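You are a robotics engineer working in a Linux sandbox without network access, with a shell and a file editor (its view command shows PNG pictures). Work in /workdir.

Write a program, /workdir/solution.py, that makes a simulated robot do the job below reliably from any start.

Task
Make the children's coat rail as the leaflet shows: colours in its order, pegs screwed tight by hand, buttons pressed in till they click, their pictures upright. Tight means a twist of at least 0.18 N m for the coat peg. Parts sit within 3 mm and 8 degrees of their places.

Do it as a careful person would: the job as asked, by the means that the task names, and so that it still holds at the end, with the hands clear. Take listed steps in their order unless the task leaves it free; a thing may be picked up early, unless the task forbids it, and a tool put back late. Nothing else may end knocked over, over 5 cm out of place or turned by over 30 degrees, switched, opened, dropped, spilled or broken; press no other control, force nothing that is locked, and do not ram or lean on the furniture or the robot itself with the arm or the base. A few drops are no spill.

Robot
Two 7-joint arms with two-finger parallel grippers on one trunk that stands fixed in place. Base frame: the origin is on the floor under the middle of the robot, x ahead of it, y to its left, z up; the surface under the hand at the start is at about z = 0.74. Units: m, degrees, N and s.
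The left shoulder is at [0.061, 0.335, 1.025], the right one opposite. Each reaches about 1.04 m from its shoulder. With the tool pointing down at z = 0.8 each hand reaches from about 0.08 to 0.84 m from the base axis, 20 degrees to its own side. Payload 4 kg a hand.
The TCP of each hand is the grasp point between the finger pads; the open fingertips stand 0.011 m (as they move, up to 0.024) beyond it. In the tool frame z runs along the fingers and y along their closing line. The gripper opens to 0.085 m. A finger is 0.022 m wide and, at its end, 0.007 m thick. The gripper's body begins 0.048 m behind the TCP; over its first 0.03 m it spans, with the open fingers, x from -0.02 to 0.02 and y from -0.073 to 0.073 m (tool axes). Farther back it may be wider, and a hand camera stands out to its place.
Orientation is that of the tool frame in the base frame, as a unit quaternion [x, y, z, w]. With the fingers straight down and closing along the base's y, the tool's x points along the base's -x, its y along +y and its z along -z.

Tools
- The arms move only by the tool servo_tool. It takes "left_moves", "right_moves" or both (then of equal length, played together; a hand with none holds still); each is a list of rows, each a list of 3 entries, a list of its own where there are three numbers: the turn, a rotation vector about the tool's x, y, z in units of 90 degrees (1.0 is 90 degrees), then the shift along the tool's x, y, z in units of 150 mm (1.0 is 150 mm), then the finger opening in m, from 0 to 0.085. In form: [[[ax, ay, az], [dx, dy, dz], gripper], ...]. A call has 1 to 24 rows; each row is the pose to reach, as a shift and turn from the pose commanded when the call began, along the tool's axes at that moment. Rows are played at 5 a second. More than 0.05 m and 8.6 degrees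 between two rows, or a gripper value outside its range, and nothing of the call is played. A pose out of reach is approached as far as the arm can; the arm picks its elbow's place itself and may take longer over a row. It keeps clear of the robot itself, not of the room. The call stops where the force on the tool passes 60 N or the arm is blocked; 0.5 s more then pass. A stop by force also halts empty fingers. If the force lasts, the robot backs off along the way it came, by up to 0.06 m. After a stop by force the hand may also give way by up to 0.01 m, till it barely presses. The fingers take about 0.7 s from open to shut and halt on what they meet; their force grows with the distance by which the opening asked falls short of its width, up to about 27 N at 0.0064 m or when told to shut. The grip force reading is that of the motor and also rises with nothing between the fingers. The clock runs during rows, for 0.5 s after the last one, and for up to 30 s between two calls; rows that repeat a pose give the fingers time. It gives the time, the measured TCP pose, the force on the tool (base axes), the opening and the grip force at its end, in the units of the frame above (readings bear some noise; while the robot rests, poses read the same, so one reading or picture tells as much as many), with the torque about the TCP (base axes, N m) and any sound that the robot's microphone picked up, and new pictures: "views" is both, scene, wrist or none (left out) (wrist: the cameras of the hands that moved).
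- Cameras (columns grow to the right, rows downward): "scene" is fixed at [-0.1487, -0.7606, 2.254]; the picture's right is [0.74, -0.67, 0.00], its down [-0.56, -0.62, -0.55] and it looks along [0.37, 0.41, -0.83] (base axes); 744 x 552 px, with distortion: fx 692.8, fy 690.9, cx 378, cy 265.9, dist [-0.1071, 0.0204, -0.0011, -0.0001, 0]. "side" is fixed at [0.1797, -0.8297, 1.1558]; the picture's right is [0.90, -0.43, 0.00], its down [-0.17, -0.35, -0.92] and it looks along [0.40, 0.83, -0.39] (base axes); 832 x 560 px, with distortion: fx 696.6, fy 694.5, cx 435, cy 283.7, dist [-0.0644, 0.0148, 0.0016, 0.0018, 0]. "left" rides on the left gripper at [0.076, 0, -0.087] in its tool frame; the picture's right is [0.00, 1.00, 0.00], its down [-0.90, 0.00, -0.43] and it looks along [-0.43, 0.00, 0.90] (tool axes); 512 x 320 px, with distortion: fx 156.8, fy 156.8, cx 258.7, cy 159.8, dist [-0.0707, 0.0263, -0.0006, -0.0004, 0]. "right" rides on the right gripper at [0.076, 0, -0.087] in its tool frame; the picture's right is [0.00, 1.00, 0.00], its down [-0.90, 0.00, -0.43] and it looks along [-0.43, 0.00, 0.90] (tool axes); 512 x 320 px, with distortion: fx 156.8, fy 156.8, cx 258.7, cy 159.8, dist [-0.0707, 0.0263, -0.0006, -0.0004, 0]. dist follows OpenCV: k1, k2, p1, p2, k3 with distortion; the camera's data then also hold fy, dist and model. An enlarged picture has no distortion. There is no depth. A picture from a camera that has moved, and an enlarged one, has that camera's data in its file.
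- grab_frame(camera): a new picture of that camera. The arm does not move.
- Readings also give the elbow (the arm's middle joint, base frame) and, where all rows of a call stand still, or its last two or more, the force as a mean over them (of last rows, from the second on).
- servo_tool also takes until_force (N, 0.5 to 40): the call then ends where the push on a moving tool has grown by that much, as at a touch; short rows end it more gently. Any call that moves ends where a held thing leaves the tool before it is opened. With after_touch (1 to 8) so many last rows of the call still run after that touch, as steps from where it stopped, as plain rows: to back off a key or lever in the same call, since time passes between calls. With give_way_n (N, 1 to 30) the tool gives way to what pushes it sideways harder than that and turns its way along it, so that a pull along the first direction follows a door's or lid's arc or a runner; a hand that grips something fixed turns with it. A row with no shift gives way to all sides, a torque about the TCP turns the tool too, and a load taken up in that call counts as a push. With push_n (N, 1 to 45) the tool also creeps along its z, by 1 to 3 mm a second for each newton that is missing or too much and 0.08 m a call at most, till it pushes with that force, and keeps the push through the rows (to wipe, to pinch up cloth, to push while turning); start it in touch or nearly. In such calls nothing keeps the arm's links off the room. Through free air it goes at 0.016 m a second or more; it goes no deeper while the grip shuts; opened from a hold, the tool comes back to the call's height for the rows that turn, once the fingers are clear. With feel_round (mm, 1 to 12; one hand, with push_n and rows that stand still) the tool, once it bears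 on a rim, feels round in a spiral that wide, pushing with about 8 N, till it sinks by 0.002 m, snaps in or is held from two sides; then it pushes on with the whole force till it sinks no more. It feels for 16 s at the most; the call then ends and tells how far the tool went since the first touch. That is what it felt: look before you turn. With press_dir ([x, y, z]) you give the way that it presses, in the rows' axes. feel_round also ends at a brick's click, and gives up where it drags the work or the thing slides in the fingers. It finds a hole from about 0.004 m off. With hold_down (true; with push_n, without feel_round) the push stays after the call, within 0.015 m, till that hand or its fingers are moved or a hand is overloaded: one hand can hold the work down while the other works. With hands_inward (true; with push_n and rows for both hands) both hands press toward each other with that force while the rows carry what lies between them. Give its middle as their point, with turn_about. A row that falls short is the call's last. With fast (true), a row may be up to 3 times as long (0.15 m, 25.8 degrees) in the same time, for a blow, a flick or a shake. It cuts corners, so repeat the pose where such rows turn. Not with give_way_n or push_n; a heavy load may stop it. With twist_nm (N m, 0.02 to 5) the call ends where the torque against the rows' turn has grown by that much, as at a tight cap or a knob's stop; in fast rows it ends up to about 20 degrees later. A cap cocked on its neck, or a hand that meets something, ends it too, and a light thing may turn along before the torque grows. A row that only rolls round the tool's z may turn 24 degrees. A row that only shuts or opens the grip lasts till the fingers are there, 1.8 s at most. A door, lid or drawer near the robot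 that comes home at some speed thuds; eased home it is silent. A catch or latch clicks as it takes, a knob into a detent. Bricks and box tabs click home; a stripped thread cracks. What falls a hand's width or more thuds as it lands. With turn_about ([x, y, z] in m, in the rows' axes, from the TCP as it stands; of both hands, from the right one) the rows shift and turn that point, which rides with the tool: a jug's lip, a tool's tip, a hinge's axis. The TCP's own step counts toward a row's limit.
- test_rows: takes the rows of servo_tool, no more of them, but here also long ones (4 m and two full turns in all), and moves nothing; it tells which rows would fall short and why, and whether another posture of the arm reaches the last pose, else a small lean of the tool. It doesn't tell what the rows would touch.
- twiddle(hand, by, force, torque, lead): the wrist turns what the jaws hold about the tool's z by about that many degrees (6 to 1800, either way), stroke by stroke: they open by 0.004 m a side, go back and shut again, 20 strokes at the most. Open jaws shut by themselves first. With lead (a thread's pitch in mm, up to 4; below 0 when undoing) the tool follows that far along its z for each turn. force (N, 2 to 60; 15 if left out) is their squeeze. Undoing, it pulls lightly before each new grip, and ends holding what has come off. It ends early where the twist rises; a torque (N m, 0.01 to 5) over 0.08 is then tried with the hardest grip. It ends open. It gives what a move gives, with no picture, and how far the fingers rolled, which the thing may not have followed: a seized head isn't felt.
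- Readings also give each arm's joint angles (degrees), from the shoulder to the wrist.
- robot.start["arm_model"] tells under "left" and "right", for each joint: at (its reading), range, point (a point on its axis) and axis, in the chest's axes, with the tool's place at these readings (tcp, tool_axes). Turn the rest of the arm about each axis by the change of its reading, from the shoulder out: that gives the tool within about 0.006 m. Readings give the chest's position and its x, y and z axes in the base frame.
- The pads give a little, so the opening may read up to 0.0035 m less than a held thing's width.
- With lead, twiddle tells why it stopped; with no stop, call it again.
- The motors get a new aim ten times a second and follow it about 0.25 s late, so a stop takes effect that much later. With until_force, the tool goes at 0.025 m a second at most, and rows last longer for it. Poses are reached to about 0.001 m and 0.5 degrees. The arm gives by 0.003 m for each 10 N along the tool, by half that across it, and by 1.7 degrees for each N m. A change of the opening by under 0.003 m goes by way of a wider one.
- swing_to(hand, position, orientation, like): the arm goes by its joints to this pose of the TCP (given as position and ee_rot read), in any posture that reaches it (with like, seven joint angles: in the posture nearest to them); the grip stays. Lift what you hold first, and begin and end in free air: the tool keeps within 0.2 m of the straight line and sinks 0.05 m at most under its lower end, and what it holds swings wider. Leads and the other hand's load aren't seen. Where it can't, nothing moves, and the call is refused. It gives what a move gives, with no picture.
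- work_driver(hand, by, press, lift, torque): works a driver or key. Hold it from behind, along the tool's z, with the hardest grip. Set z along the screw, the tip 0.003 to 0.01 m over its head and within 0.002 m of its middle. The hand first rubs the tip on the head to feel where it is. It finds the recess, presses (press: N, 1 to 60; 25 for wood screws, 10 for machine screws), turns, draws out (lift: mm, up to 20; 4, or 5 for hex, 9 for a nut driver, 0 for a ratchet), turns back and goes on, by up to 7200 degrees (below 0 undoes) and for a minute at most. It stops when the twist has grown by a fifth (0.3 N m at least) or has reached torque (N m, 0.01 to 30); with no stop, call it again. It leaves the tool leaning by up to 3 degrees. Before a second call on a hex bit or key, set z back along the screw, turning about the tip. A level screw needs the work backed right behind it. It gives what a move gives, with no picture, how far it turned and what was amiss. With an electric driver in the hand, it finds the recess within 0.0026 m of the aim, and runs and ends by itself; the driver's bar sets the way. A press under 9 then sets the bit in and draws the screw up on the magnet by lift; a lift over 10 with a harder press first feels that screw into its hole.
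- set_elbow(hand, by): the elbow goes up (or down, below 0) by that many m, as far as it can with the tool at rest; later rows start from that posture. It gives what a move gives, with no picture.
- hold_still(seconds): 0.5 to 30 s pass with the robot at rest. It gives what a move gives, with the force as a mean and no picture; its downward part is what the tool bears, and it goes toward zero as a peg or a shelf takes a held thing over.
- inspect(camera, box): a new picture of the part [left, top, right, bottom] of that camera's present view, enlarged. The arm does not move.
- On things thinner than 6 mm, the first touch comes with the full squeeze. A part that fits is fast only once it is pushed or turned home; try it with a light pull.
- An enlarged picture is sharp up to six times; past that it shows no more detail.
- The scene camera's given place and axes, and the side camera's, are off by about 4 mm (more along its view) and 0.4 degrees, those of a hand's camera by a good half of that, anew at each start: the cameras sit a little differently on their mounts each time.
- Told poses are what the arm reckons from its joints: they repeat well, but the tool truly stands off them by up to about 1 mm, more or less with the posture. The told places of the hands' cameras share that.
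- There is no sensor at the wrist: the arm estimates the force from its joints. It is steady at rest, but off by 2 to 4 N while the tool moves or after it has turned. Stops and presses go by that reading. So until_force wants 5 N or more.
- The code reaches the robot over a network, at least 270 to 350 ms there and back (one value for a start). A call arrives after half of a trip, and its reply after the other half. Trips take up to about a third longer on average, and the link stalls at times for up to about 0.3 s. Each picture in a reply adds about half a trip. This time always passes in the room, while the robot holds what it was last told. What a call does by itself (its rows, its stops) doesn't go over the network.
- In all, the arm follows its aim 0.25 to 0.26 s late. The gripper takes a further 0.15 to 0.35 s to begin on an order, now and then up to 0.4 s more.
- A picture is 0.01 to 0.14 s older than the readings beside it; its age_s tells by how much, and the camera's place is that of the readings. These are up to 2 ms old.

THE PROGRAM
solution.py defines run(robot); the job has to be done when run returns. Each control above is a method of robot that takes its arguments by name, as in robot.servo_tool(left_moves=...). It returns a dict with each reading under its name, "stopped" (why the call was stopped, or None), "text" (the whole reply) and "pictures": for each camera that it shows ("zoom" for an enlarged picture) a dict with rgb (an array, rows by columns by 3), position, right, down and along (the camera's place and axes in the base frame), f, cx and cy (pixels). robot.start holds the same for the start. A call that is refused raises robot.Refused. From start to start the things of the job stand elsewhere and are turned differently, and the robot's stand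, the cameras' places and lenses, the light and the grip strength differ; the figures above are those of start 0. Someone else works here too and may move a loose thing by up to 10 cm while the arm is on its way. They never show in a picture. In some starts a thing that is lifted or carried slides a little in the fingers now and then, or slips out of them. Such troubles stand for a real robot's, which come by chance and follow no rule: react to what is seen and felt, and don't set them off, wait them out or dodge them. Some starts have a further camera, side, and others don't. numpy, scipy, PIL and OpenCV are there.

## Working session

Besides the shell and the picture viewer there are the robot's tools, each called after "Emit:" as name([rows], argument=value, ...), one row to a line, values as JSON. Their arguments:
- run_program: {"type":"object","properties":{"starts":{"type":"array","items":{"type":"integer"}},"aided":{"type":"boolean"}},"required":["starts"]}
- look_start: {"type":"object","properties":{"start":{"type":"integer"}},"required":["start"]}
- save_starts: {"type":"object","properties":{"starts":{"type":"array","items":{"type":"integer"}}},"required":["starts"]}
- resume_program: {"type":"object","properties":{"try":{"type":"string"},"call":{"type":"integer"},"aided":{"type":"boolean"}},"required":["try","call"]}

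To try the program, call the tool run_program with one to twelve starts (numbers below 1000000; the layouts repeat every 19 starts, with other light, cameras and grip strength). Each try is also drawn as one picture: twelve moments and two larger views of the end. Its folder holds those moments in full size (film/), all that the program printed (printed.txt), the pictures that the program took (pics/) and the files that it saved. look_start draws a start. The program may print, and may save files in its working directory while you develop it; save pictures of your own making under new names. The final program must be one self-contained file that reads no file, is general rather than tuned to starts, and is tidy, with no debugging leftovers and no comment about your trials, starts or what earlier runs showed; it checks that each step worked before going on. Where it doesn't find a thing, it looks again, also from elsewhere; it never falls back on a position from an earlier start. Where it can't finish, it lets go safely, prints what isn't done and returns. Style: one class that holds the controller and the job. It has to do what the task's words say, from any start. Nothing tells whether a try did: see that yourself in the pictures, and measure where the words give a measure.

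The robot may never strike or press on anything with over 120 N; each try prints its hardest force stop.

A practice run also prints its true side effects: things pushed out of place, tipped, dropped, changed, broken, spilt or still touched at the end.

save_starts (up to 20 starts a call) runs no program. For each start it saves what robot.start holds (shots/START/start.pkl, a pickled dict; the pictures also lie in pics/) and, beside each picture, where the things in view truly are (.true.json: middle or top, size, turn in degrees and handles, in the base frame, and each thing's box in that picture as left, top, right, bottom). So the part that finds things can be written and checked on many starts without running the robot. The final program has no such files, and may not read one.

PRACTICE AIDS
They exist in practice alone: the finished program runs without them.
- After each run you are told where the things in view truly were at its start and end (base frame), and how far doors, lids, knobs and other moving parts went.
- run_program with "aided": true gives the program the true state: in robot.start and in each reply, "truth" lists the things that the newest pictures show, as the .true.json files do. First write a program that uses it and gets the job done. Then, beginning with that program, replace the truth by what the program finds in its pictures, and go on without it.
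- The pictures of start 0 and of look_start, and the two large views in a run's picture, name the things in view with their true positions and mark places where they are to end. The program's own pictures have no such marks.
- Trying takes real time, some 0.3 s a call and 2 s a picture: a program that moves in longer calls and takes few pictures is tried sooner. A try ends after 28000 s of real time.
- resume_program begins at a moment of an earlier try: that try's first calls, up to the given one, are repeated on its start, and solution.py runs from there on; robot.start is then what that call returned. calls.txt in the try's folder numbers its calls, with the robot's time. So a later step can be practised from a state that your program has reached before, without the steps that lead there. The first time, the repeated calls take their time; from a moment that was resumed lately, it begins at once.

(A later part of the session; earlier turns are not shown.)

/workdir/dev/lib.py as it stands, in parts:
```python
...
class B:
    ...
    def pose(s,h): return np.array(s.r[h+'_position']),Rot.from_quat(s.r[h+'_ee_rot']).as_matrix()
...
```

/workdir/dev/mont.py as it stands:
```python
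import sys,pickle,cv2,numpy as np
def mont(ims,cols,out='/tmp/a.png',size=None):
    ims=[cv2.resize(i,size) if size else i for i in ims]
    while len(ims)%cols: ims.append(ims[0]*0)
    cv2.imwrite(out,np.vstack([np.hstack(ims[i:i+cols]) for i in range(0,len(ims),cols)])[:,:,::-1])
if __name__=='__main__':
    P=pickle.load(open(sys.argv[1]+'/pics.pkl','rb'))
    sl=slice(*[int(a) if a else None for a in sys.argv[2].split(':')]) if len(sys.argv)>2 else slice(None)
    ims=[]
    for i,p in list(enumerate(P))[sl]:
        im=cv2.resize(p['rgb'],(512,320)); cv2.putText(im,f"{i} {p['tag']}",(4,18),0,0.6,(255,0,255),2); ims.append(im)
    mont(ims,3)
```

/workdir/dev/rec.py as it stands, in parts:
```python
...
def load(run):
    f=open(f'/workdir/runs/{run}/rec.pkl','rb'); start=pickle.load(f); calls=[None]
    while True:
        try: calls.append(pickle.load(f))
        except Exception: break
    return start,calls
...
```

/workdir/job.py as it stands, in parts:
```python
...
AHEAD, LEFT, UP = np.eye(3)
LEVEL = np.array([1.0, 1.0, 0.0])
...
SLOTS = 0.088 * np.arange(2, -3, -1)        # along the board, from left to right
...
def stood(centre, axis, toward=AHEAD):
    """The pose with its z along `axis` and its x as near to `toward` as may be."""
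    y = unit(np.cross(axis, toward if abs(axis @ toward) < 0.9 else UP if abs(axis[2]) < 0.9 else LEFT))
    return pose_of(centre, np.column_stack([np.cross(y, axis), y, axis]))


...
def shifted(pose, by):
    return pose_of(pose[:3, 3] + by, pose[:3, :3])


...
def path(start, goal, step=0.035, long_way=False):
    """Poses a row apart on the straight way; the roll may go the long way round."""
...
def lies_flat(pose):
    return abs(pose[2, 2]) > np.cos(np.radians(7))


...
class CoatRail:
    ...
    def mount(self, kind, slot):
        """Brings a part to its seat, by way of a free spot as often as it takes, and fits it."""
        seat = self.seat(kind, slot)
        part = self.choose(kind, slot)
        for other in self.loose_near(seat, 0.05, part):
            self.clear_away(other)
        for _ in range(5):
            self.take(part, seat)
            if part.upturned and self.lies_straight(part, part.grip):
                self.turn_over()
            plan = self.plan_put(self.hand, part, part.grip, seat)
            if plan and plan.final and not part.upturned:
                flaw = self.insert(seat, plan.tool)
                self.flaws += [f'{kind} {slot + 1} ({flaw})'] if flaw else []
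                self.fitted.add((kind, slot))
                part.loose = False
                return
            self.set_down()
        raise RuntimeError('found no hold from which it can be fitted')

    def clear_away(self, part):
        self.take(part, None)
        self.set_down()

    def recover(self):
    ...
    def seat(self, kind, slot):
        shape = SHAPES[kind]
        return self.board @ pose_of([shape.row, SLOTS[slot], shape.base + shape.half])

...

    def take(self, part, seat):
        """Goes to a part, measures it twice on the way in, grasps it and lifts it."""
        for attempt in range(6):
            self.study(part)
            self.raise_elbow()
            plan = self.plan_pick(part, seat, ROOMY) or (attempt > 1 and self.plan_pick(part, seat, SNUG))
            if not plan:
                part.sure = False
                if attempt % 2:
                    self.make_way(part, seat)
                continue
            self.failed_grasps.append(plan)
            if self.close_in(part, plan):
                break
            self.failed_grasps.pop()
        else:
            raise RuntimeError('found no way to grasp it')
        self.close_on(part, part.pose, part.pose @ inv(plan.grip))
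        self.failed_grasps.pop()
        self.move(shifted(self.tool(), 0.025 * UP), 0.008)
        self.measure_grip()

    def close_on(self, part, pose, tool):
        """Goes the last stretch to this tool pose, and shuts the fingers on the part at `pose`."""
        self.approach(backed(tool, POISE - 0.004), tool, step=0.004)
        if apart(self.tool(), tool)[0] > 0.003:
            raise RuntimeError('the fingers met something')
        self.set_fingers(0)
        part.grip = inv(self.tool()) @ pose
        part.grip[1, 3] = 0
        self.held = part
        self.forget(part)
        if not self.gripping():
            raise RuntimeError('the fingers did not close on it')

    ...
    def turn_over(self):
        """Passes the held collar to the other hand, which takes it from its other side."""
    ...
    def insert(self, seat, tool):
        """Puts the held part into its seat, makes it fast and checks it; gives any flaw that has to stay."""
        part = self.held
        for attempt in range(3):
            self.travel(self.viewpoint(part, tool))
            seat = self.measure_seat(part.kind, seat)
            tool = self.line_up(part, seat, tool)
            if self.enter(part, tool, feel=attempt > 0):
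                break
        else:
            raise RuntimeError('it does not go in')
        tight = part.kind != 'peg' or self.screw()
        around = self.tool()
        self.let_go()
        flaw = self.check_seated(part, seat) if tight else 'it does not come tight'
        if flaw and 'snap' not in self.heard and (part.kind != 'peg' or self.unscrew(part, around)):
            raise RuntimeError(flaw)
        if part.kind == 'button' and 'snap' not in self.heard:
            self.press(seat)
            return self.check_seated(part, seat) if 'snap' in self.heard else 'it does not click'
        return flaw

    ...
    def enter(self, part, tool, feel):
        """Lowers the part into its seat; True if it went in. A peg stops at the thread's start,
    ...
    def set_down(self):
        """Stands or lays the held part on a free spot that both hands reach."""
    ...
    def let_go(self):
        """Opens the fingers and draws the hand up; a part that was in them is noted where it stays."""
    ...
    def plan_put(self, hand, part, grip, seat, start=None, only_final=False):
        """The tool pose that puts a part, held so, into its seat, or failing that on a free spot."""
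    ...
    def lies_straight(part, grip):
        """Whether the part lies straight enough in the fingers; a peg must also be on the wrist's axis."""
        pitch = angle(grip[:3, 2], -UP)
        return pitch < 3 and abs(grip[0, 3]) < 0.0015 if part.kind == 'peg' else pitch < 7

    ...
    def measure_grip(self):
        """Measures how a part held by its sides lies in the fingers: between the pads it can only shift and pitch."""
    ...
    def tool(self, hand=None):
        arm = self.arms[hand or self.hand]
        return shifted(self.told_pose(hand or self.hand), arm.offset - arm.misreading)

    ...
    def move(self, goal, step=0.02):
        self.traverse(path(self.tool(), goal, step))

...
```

View /tmp/a.png

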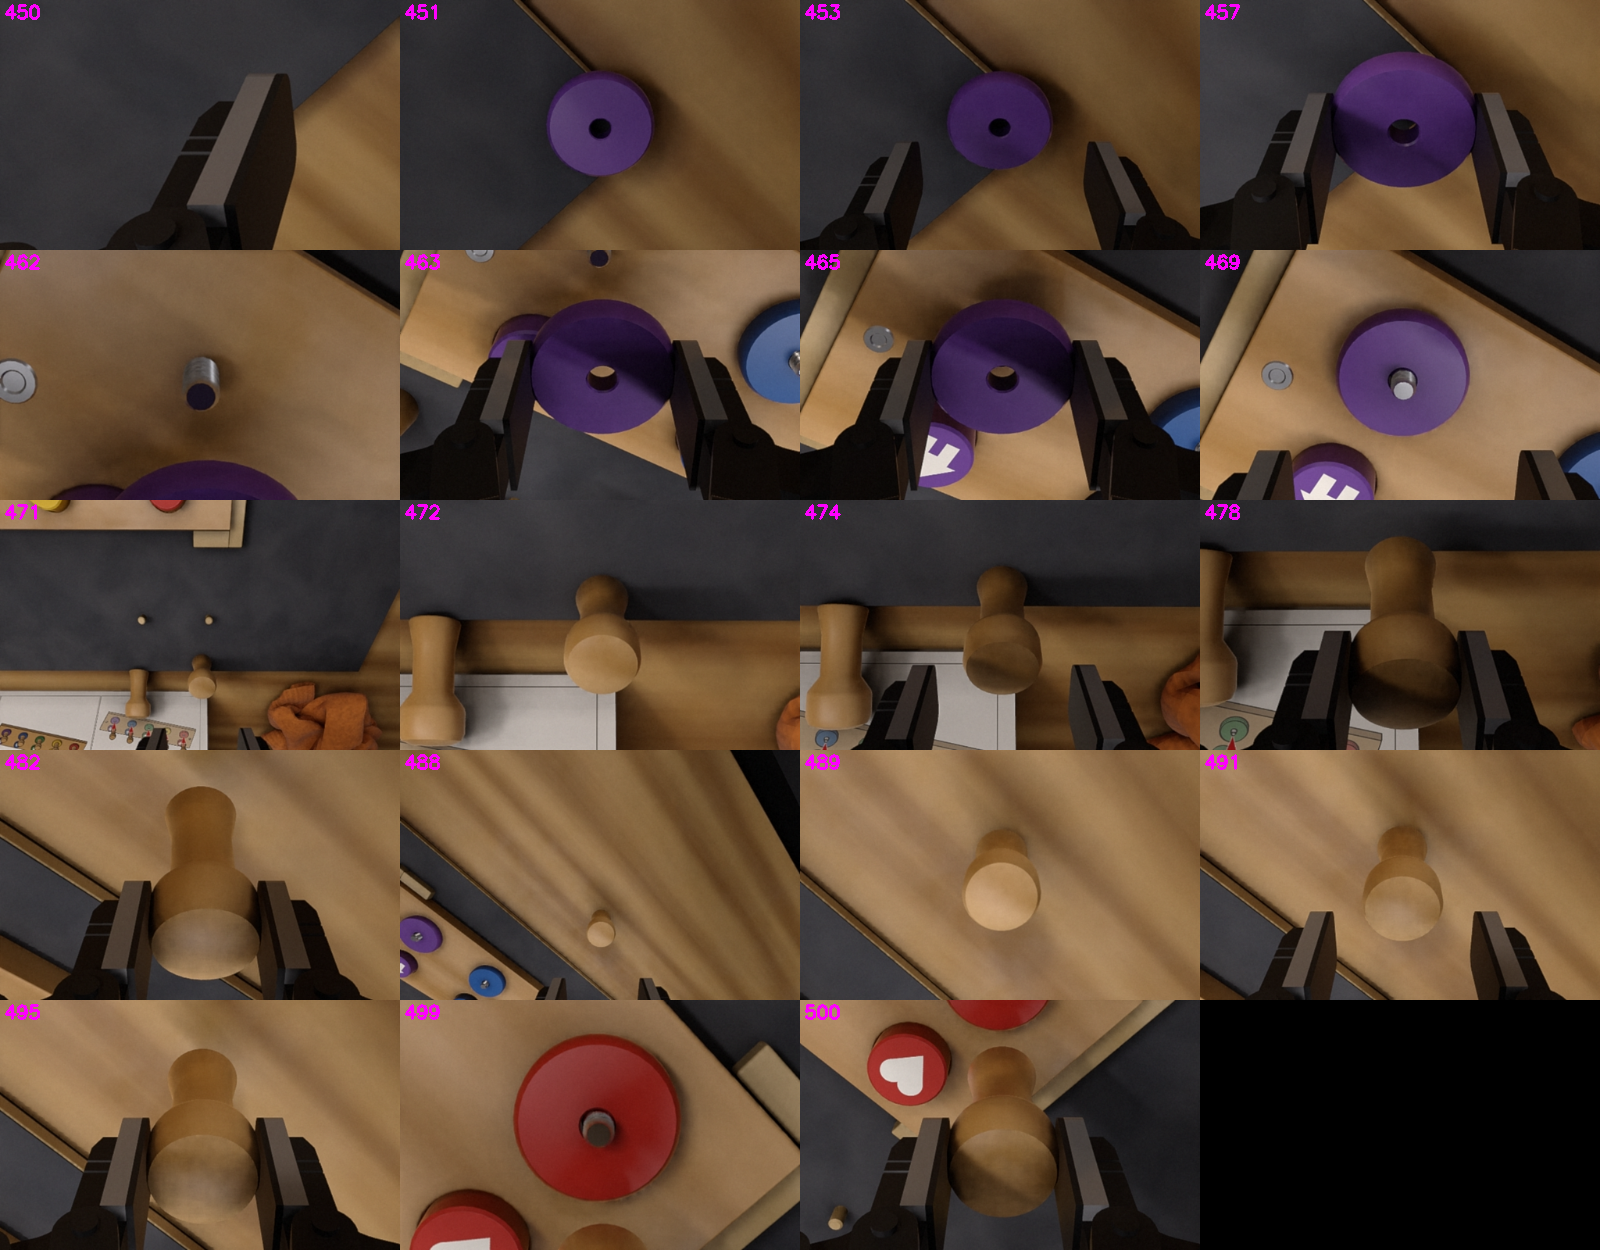

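```bash
cd /workdir; python3 - <<'E'
import cv2,glob,os,json,numpy as np
fs=[f for f in sorted(glob.glob('runs/023_start225/pics/*_zoom.png'),key=lambda f:int(os.path.basename(f).split('_')[0])) if 502<=int(os.path.basename(f).split('_')[0])<=600]
T=[]
for f in fs[:16]:
    im=cv2.resize(cv2.imread(f),(400,250)); n=os.path.basename(f).split('_')[0]; cv2.putText(im,n,(4,18),0,0.6,(255,0,255),2); T.append(im)
    j=json.load(open(f[:-4]+'.json')); print(n,np.round(j['position'],3),np.round(j['along'],2),{k:j[k] for k in j if 'time' in k})
while len(T)%4: T.append(T[0]*0)
cv2.imwrite('/tmp/a.png',np.vstack([np.hstack(T[i:i+4]) for i in range(0,len(T),4)]))
E
for s in 209 213 214; do grep twiddle runs/023_start$s/calls.txt | tr '\n' ' '; echo; done; grep -h "\* twiddle" runs/014_start2[014]/log.txt | cut -c1-200 | head -12; sed -n 40,52p runs/023_start225/printed.txt | head -0; python3 - <<'E'
import sys; sys.path.insert(0,'dev')
from rec import *
s,c=load('014_start20')
for n in [n for n in range(1,len(c)) if c[n][0]=='twiddle'][:2]: print({k:v for k,v in c[n][2].items() if k not in('truth','pictures','text') and not k.startswith('right')}, c[n][2]['text'][-700:],'\n')
E
```

```text
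502 [0.484 0.157 0.938] [ 0.3   0.3  -0.91] {}
510 [0.45  0.175 1.016] [ 0.59  0.21 -0.78] {}
511 [0.45  0.175 1.016] [ 0.59  0.21 -0.78] {}
512 [0.45  0.175 1.016] [ 0.59  0.21 -0.78] {}
514 [0.411 0.111 0.985] [ 0.57  0.11 -0.82] {}
517 [0.485 0.156 1.035] [ 0.31  0.31 -0.9 ] {}
518 [0.485 0.156 1.035] [ 0.31  0.31 -0.9 ] {}
519 [0.485 0.156 1.035] [ 0.31  0.31 -0.9 ] {}
520 [0.485 0.156 1.035] [ 0.31  0.31 -0.9 ] {}
522 [0.483 0.157 0.955] [ 0.31  0.31 -0.9 ] {}
526 [0.486 0.156 0.95 ] [ 0.29  0.31 -0.9 ] {}
530 [0.506 0.182 0.955] [ 0.28  0.27 -0.92] {}
535 [ 0.332 -0.051  0.93 ] [ 0.28  0.27 -0.92] {}
540 [0.652 0.061 0.949] [ 0.56  0.11 -0.82] {}
542 [0.651 0.22  0.95 ] [ 0.57  0.11 -0.82] {}
545 [0.78  0.159 1.007] [-0.06 -0.   -1.  ] {}
472 822.1 s twiddle 473 889.4 s twiddle 495 980.5 s twiddle 496 1046.9 s twiddle 518 1141.9 s twiddle 519 1196.6 s twiddle 557 1321.6 s twiddle 558 1376.5 s twiddle 581 1470.8 s twiddle 582 1525.8 s twiddle 
414 667.0 s twiddle 415 733.0 s twiddle 453 850.3 s twiddle 454 918.2 s twiddle 476 1011.7 s twiddle 477 1068.1 s twiddle 498 1161.0 s twiddle 499 1216.0 s twiddle 520 1307.2 s twiddle 521 1362.1 s twiddle 
425 718.1 s twiddle 426 785.0 s twiddle 463 908.1 s twiddle 464 974.2 s twiddle 503 1102.4 s twiddle 504 1158.5 s twiddle 542 1285.0 s twiddle 543 1351.4 s twiddle 581 1476.2 s twiddle 582 1532.4 s twiddle 
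 469   714.9    * twiddle  None 800.0000 [  1.  54. -43.  74.  37.  66. 168.] [0.5893 0.1114 0.8411] 0.0445
 470   776.2    * twiddle he twist at the wrist rose to the torque asked for None 630.0000 [ 13.  48. -18.  74.  15.  60.  58.] [0.5894 0.1114 0.8405] 0.0445
 507   899.0    * twiddle  None 800.0000 [ 11.  59. -44.  64.  38.  71. 163.] [0.5895 0.0236 0.8424] 0.0445
 508   960.1    * twiddle he twist at the wrist rose to the torque asked for None 630.0000 [ 22.  53. -15.  64.  12.  65.  46.] [0.5896 0.023  0.8405] 0.0445
 567  1114.4    * twiddle  None 900.0000 [ 34.  49.  15.  70. -13.  63. -63.] [ 0.5888 -0.0633  0.8424] 0.0445
 568  1177.1    * twiddle he twist at the wrist rose to the torque asked for None 534.0000 [ 27.  50.   1.  68.  -1.  63. -23.] [ 0.5893 -0.064   0.8411] 0.0445
 606  1292.3    * twiddle  None 900.0000 [ 25.  45.  13.  78. -11.  59. -56.] [ 0.5896 -0.152   0.8412] 0.0445
 607  1355.0    * twiddle he twist at the wrist rose to the torque asked for None 529.0000 [ 19.  45.   1.  78.  -1.  57. -20.] [ 0.5899 -0.1525  0.8395] 0.0445
 629  1440.5    * twiddle  None 900.0000 [ 19.  43.  15.  84. -11.  56. -47.] [ 0.5893 -0.2393  0.8433] 0.0445
 630  1504.1    * twiddle he twist at the wrist rose to the torque asked for None 539.0000 [ 12.  42.   2.  83.  -1.  55. -14.] [ 0.5897 -0.2394  0.8419] 0.0445
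 468   724.8    * twiddle  None 800.0000 [-14.  49. -50.  92.  42.  60. 167.] [0.5406 0.2109 0.8432] 0.0445
 469   786.2    * twiddle he twist at the wrist rose to the torque asked for None 630.0000 [  1.  40. -21.  92.  18.  51.  61.] [0.5405 0.2105 0.8413] 0.0445
{'stopped': None, 'time': 776.2, 'left_position': [0.5893, 0.1114, 0.8411], 'left_ee_rot': [0.302, 0.953, -0.003, 0.0], 'left_force': [2.7, -0.7, -1.8], 'left_mean force': [2.65, -1.06, -2.38], 'left_wrist_torque': [0.12, 0.82, 0.13], 'left_gripper_width': 0.0445, 'left_finger_force': 0.1, 'left_joint angles': [1.2, 54.2, -43.4, 74.1, 37.3, 65.9, 167.8], 'left_elbow': [0.399, 0.3299, 1.275], 'chest position': [-0.0001, -0.0001, 1.0249], 'chest axes': [[1.0, 0.0, 0.0], [0.0, 1.0, 0.0], [0.0, 0.0, 1.0]], 'fingers rolled': 800.0, 'strokes': 5} ce: [2.65, -1.06, -2.38]
left_wrist_torque: [0.12, 0.82, 0.13]
left_gripper_width: 0.0445
left_finger_force: 0.1
left_joint angles: [1.2, 54.2, -43.4, 74.1, 37.3, 65.9, 167.8]
left_elbow: [0.399, 0.3299, 1.275]
right_position: [0.3207, -0.3886, 0.9792]
right_ee_rot: [0.384, 0.923, 0.0, 0.003]
right_force: [-0.7, -1.1, -0.9]
right_mean force: [-0.84, -0.94, -0.84]
right_wrist_torque: [0.32, -0.1, 0.08]
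right_gripper_width: 0.0851
right_finger_force: 0.0
right_joint angles: [-27.6, -0.6, -14.5, 120.5, 0.0, 59.7, 147.9]
right_elbow: [0.0521, -0.3318, 1.446]
chest position: [-0.0001, -0.0001, 1.0249]
chest axes: [[1.0, 0.0, 0.0], [0.0, 1.0, 0.0], [0.0, 0.0, 1.0]]
fingers rolled: 800.0
strokes: 5 

{'stopped': 'the twist at the wrist rose to the torque asked for', 'time': 842.9, 'left_position': [0.5894, 0.1114, 0.8405], 'left_ee_rot': [0.708, -0.707, 0.001, 0.005], 'left_force': [0.4, 2.1, 0.6], 'left_mean force': [0.05, 1.57, 0.25], 'left_wrist_torque': [-0.37, 0.03, 0.01], 'left_gripper_width': 0.0445, 'left_finger_force': 0.0, 'left_joint angles': [12.7, 48.1, -17.8, 74.5, 14.6, 59.7, 57.6], 'left_elbow': [0.3661, 0.267, 1.3071], 'chest position': [-0.0001, -0.0001, 1.0249], 'chest axes': [[1.0, 0.0, 0.0], [0.0, 1.0, 0.0], [0.0, 0.0, 1.0]], 'fingers rolled': 630.0, 'strokes': 6} left_gripper_width: 0.0445
left_finger_force: 0.0
left_joint angles: [12.7, 48.1, -17.8, 74.5, 14.6, 59.7, 57.6]
left_elbow: [0.3661, 0.267, 1.3071]
right_position: [0.3207, -0.3886, 0.9792]
right_ee_rot: [0.384, 0.923, 0.0, 0.003]
right_force: [-0.8, -0.4, -0.2]
right_mean force: [-0.66, -0.59, -0.29]
right_wrist_torque: [0.24, -0.21, 0.05]
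right_gripper_width: 0.0851
right_finger_force: 0.1
right_joint angles: [-27.5, -0.6, -14.5, 120.5, 0.0, 59.7, 147.9]
right_elbow: [0.0521, -0.3318, 1.446]
chest position: [-0.0001, -0.0001, 1.0249]
chest axes: [[1.0, 0.0, 0.0], [0.0, 1.0, 0.0], [0.0, 0.0, 1.0]]
fingers rolled: 630.0
strokes: 6
stopped: the twist at the wrist rose to the torque asked for 
```

View /tmp/a.png

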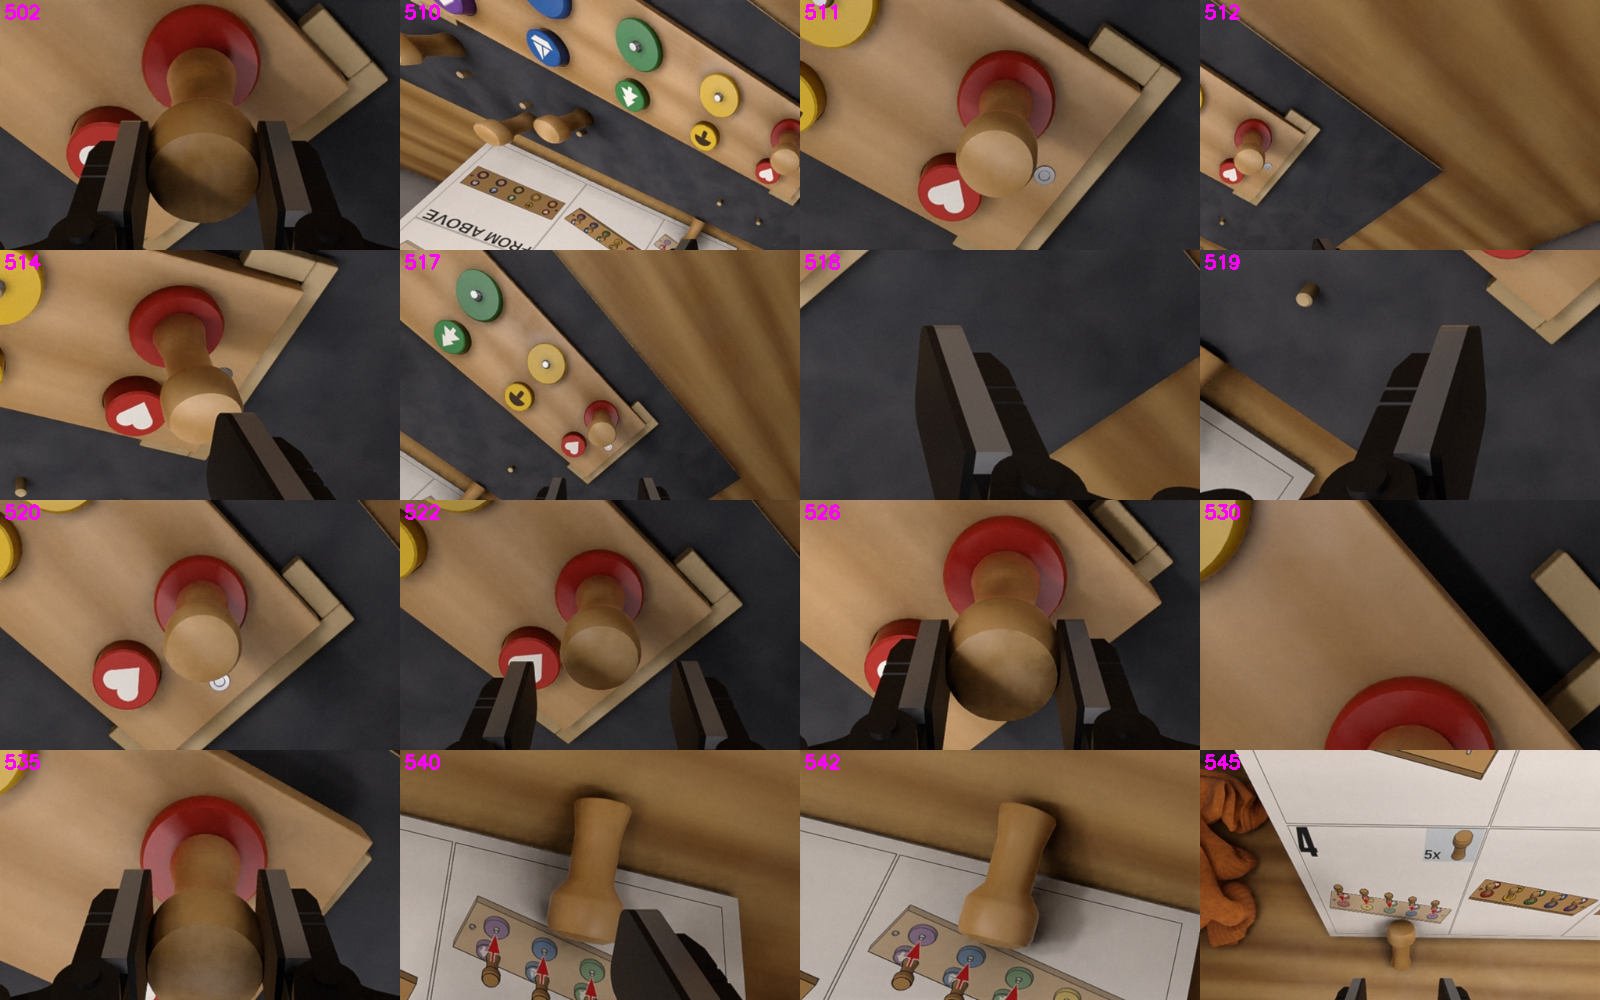

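```bash
cd /workdir; python3 - <<'E'
s=open('job.py').read()
def rep(a,b):
    global s
    assert s.count(a)==1,a
    s=s.replace(a,b)
rep("""        for _ in range(5):
            self.take(part, seat)
            if part.upturned and self.lies_straight(part, part.grip):
                self.turn_over()
            plan = self.plan_put(self.hand, part, part.grip, seat)
            if plan and plan.final and not part.upturned:
                flaw = self.insert(seat, plan.tool)
                self.flaws += [f'{kind} {slot + 1} ({flaw})'] if flaw else []
                self.fitted.add((kind, slot))
                part.loose = False
                return
            self.set_down()
        raise RuntimeError('found no hold from which it can be fitted')

    def clear_away(self, part):
        self.take(part, None)
        self.set_down()
""","""        flaw = self.bring(part, seat)
        self.flaws += [f'{kind} {slot + 1} ({flaw})'] if flaw else []
        self.fitted.add((kind, slot))
        part.loose = False

    def bring(self, part, seat):
        \"\"\"Takes a part to its seat, by way of a free spot as often as need be; gives any flaw that has to stay.\"\"\"
        for _ in range(5):
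            self.grasp(part, seat)
            if self.on_stud(part, seat) and self.lies_straight(part, part.grip):
                return self.make_fast(stood(part.pose[:3, 3] * LEVEL + seat[2, 3] * UP, UP))
            self.lift()
            if part.upturned and self.lies_straight(part, part.grip):
                self.turn_over()
            plan = self.plan_put(self.hand, part, part.grip, seat)
            if plan and plan.final and not part.upturned:
                return self.make_fast(self.insert(seat, plan.tool))
            self.set_down()
        raise RuntimeError('found no hold from which it can be fitted')

    def clear_away(self, part):
        self.grasp(part, None)
        self.lift()
        self.set_down()
""")
rep('''"""Brings a part to its seat, by way of a free spot as often as it takes, and fits it."""''','''"""Chooses the part for a seat, clears the seat of other parts and fits it."""''')
rep('''    def take(self, part, seat):
        """Goes to a part, measures it twice on the way in, grasps it and lifts it."""''','''    def grasp(self, part, seat):
        """Goes to a part, measures it twice on the way in and shuts the fingers on it."""''')
rep("""        self.failed_grasps.pop()
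        self.move(shifted(self.tool(), 0.025 * UP), 0.008)
        self.measure_grip()
""","""        self.failed_grasps.pop()

    def lift(self):
        \"\"\"Lifts the grasped part; but never a peg on a stud, which may be on the thread and bring the board along.\"\"\"
        if any(self.on_stud(self.held, self.seat('peg', slot)) for slot in range(len(SLOTS))):
            self.let_go()
            raise RuntimeError('a peg stands on a stud and cannot be lifted')
        self.move(shifted(self.tool(), 0.025 * UP), 0.008)
        self.measure_grip()

    @staticmethod
    def on_stud(part, seat):
        return part.kind == 'peg' and lies_flat(part.pose) and norm((part.pose - seat)[:2, 3]) < 0.008
""")
rep('''        """Puts the held part into its seat, makes it fast and checks it; gives any flaw that has to stay."""''','''        """Puts the held part into its seat, and gives the seat as it was measured."""''')
rep("""            if self.enter(part, tool, feel=attempt > 0):
                break
        else:
            raise RuntimeError('it does not go in')
        tight =""","""            if self.enter(part, tool, feel=attempt > 0):
                return seat
        raise RuntimeError('it does not go in')

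    def make_fast(self, seat):
        \"\"\"Makes the held part fast in its seat, lets it go and checks it; gives any flaw that has to stay.\"\"\"
        part = self.held
        tight =""")
rep("""        part.grip[1, 3] = 0
        self.held = part
""","""        part.grip[1, 3] = 0
        self.held, self.heard = part, ''
""")
open('job.py','w').write(s)
E
grep -n "self.take\|def take" job.py; awk 'length>120' job.py
python3 - <<'E'
import cv2,glob,os,json,numpy as np
fs=sorted(glob.glob('runs/023_start218/pics/*_zoom.png'),key=lambda f:int(os.path.basename(f).split('_')[0]))
T=[]
for f in fs:
    j=json.load(open(f[:-4]+'.json')); e=np.array(j['position']); n=int(os.path.basename(f).split('_')[0])
    p=np.array([.449,.304,.751])-e; A=np.array([j['right'],j['down'],j['along']]); q=A@p
    u,v=q[0]/q[2]*j['f']+j['cx'],q[1]/q[2]*j['f']+j['cy']
    if n>250 and np.linalg.norm(p)<.24 and q[2]>0 and 100<u<410 and 20<v<300 and j['f']>320:
        im=cv2.resize(cv2.imread(f),(400,250)); cv2.putText(im,str(n),(4,18),0,0.6,(255,0,255),2); T.append(im); print(n,np.round(e,3),np.round(j['along'],2),np.round(j['right'],2))
T=T[:16]
while len(T)%4: T.append(T[0]*0)
cv2.imwrite('/tmp/a.png',np.vstack([np.hstack(T[i:i+4]) for i in range(0,len(T),4)]))
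E
for r in 022_start28 014_start28; do grep "blue collar" runs/$r/log.txt | grep "close_on\|take\|close_in" | sed -E 's/ +/ /g; s/\[blue collar <[^>]*>\??\]//' | cut -c1-260 | head -4; done
```

```text
390 [0.353 0.301 0.964] [ 0.49  0.04 -0.87] [-0.24  0.97 -0.09]
392 [0.36  0.295 0.885] [ 0.47  0.03 -0.88] [-0.24  0.97 -0.09]
437 [0.356 0.294 0.965] [ 0.45  0.08 -0.89] [-0.64  0.72 -0.26]
439 [0.368 0.277 0.887] [ 0.46  0.09 -0.88] [-0.65  0.71 -0.26]
478 [0.394 0.274 0.97 ] [ 0.42  0.11 -0.9 ] [-0.26  0.97  0.  ]
480 [0.394 0.273 0.891] [ 0.42  0.11 -0.9 ] [-0.26  0.97  0.  ]
484 [0.394 0.273 0.886] [ 0.42  0.11 -0.9 ] [-0.25  0.97  0.  ]
 610 1049.8 close_in left  {hand=left tool=<[442.1 304.6 771.8] z[ 0.08 -0.08 -0.99] b-164.4> manner=rec} -> True cpu1.7
 612 1055.7 close_on left  <[449.4 305. 753. ] z[-0.4 -0.01 0.92] b8.4> <[440.4 304.7 772.7] z[ 0.11 -0.08 -0.99] b-164.3> -> None <[440.4 305.5 775.5] z[ 0.1 -0.08 -0.99] b-164.0> 0.0420 [-1.2 1. 7.5] [0.4 0.6 0.3] [ -9. 35. -13. 124. 10. 16. 154.] cpu0.0
 626 1080.5 close_in left  {hand=left tool=<[442.4 299.8 771.7] z[ 0.09 -0.08 -0.99] b-163.7> manner=rec} -> True cpu1.9
 628 1086.6 close_on left  <[450.2 299.7 753. ] z[-0.42 -0. 0.91] b-5.2> <[440.8 299.5 772.5] z[ 0.13 -0.08 -0.99] b-163.9> -> None <[441.1 299.2 772.7] z[ 0.13 -0.08 -0.99] b-164.0> 0.0428 [-1.1 1.1 0.6] [ 0.5 0.1 -0.5] [-10. 35. -14. 126. 18. 12. 146.] cpu0.
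 335 518.4 close_in left  {hand=left tool=<[444.1 303. 771.7] z[ 0.08 -0.08 -0.99] b-164.6> direct=False cost=12.0420} -> False cpu0.6
 341 532.0 close_in left  {hand=left tool=<[443.3 303.3 775.6] z[ 0.01 -0. -1. ] b176.0> direct=False cost=12.3701} -> False cpu0.8
 349 548.1 close_in left  {hand=left tool=<[443.5 302.3 771.7] z[ 0.08 -0.08 -0.99] b-163.0> direct=False cost=12.0352} -> True cpu1.0
 366 577.3 close_in left  {hand=left tool=<[391. -0.4 764. ] z[-0.01 -0.01 -1. ] b-135.0> direct=True cost=0.0650} -> True cpu0.4
```

View /tmp/a.png

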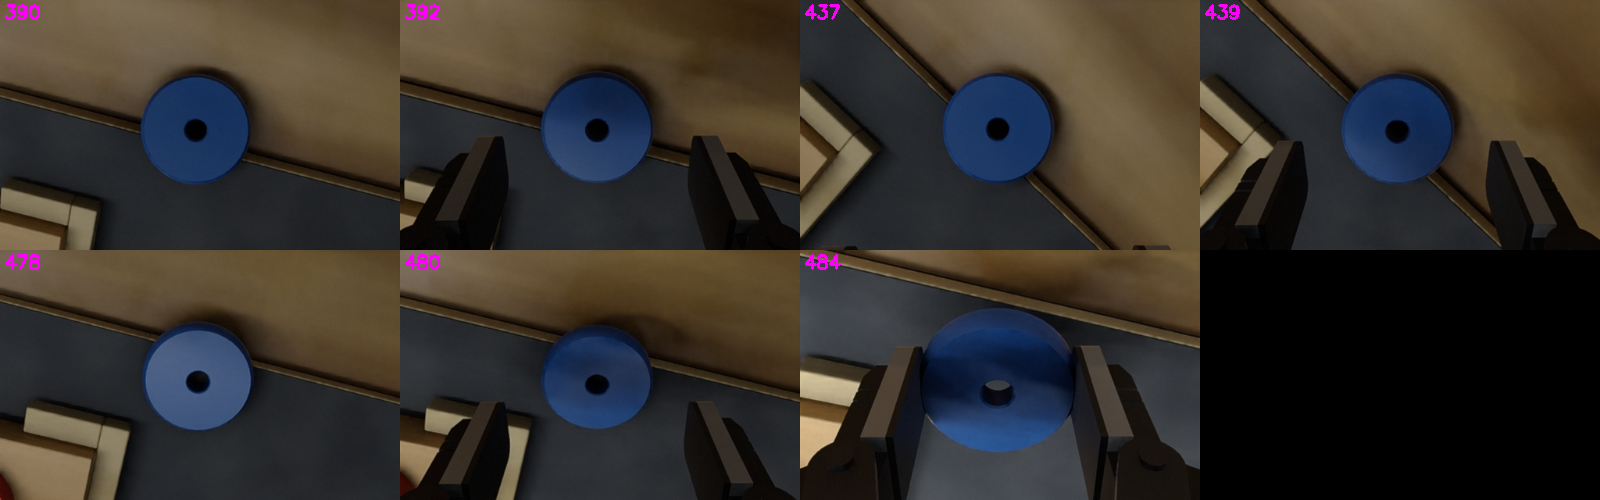

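```bash
cd /workdir; ls; ls dev; wc -l job.py solution.py; diff dev/job_v11.py job.py
```

```text
__pycache__
dev
job.py
log.txt
pics
runs
shots
solution.py
start0
tools_truth.py
__pycache__
a.log
b.log
ba.py
cam.py
collars.png
collars_57.png
collars_60.png
collars_69.png
collars_72.png
faces.png
faces.py
fd_a.log
fd_a.pkl
fd_b.log
fd_b.pkl
fitik.py
flip_sheet.png
flipcheck.py
flipcheck2.py
flipdata.py
flipmock.py
flipmodel.py
fm_a.log
fm_b.log
job_v1.py
job_v10.py
job_v11.py
job_v2.py
job_v2b.py
job_v3.py
job_v4.py
job_v5.py
job_v6.py
job_v7.py
job_v8.py
job_v9.py
kin.py
lg.sh
lib.py
make.py
meet.py
meet2.py
mock.py
mock_a.log
mock_b.log
mont.py
plan_view.py
prof.py
prof2.py
rec.py
replay.py
s48.py
s48_fit.png
s48_sheet.png
s48_sheet2.png
s48_sheet3.png
s48_sheet4.png
s48_sheet5.png
s62.py
s62_fit.png
s62_sheet.png
scen1.py
scen2.py
scen3.py
scen4.py
scen5.py
sheet.png
slid.py
st_a.log
st_b.log
stress.py
t_beside.py
t_beside2.py
t_col.py
t_end.py
t_exam.py
t_gap.py
t_grip.py
t_mask.py
t_prof.py
t_prof2.py
t_show.py
t_sink.py
t_track.py
t_wb.py
t_wb2.py
trailer.py
under.png
vis.py
  1591 job.py
  1571 solution.py
  3162 total
550c550
<         """Brings a part to its seat, by way of a free spot as often as it takes, and fits it."""
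---
>         """Chooses the part for a seat, clears the seat of other parts and fits it."""
554a555,561
>         flaw = self.bring(part, seat)
>         self.flaws += [f'{kind} {slot + 1} ({flaw})'] if flaw else []
>         self.fitted.add((kind, slot))
>         part.loose = False
> 
>     def bring(self, part, seat):
>         """Takes a part to its seat, by way of a free spot as often as need be; gives any flaw that has to stay."""
556c563,566
<             self.take(part, seat)
---
>             self.grasp(part, seat)
>             if self.on_stud(part, seat) and self.lies_straight(part, part.grip):
>                 return self.make_fast(stood(part.pose[:3, 3] * LEVEL + seat[2, 3] * UP, UP))
>             self.lift()
561,565c571
<                 flaw = self.insert(seat, plan.tool)
<                 self.flaws += [f'{kind} {slot + 1} ({flaw})'] if flaw else []
<                 self.fitted.add((kind, slot))
<                 part.loose = False
<                 return
---
>                 return self.make_fast(self.insert(seat, plan.tool))
570c576,577
<         self.take(part, None)
---
>         self.grasp(part, None)
>         self.lift()
608,609c615,616
<     def take(self, part, seat):
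<         """Goes to a part, measures it twice on the way in, grasps it and lifts it."""
---
>     def grasp(self, part, seat):
>         """Goes to a part, measures it twice on the way in and shuts the fingers on it."""
626a634,639
> 
>     def lift(self):
>         """Lifts the grasped part; but never a peg on a stud, which may be on the thread and bring the board along."""
>         if any(self.on_stud(self.held, self.seat('peg', slot)) for slot in range(len(SLOTS))):
>             self.let_go()
>             raise RuntimeError('a peg stands on a stud and cannot be lifted')
629a643,646
>     @staticmethod
>     def on_stud(part, seat):
>         return part.kind == 'peg' and lies_flat(part.pose) and norm((part.pose - seat)[:2, 3]) < 0.008
> 
638c655
<         self.held = part
---
>         self.held, self.heard = part, ''
706c723
<         """Puts the held part into its seat, makes it fast and checks it; gives any flaw that has to stay."""
---
>         """Puts the held part into its seat, and gives the seat as it was measured."""
713,715c730,735
<                 break
<         else:
<             raise RuntimeError('it does not go in')
---
>                 return seat
>         raise RuntimeError('it does not go in')
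> 
>     def make_fast(self, seat):
>         """Makes the held part fast in its seat, lets it go and checks it; gives any flaw that has to stay."""
>         part = self.held
```

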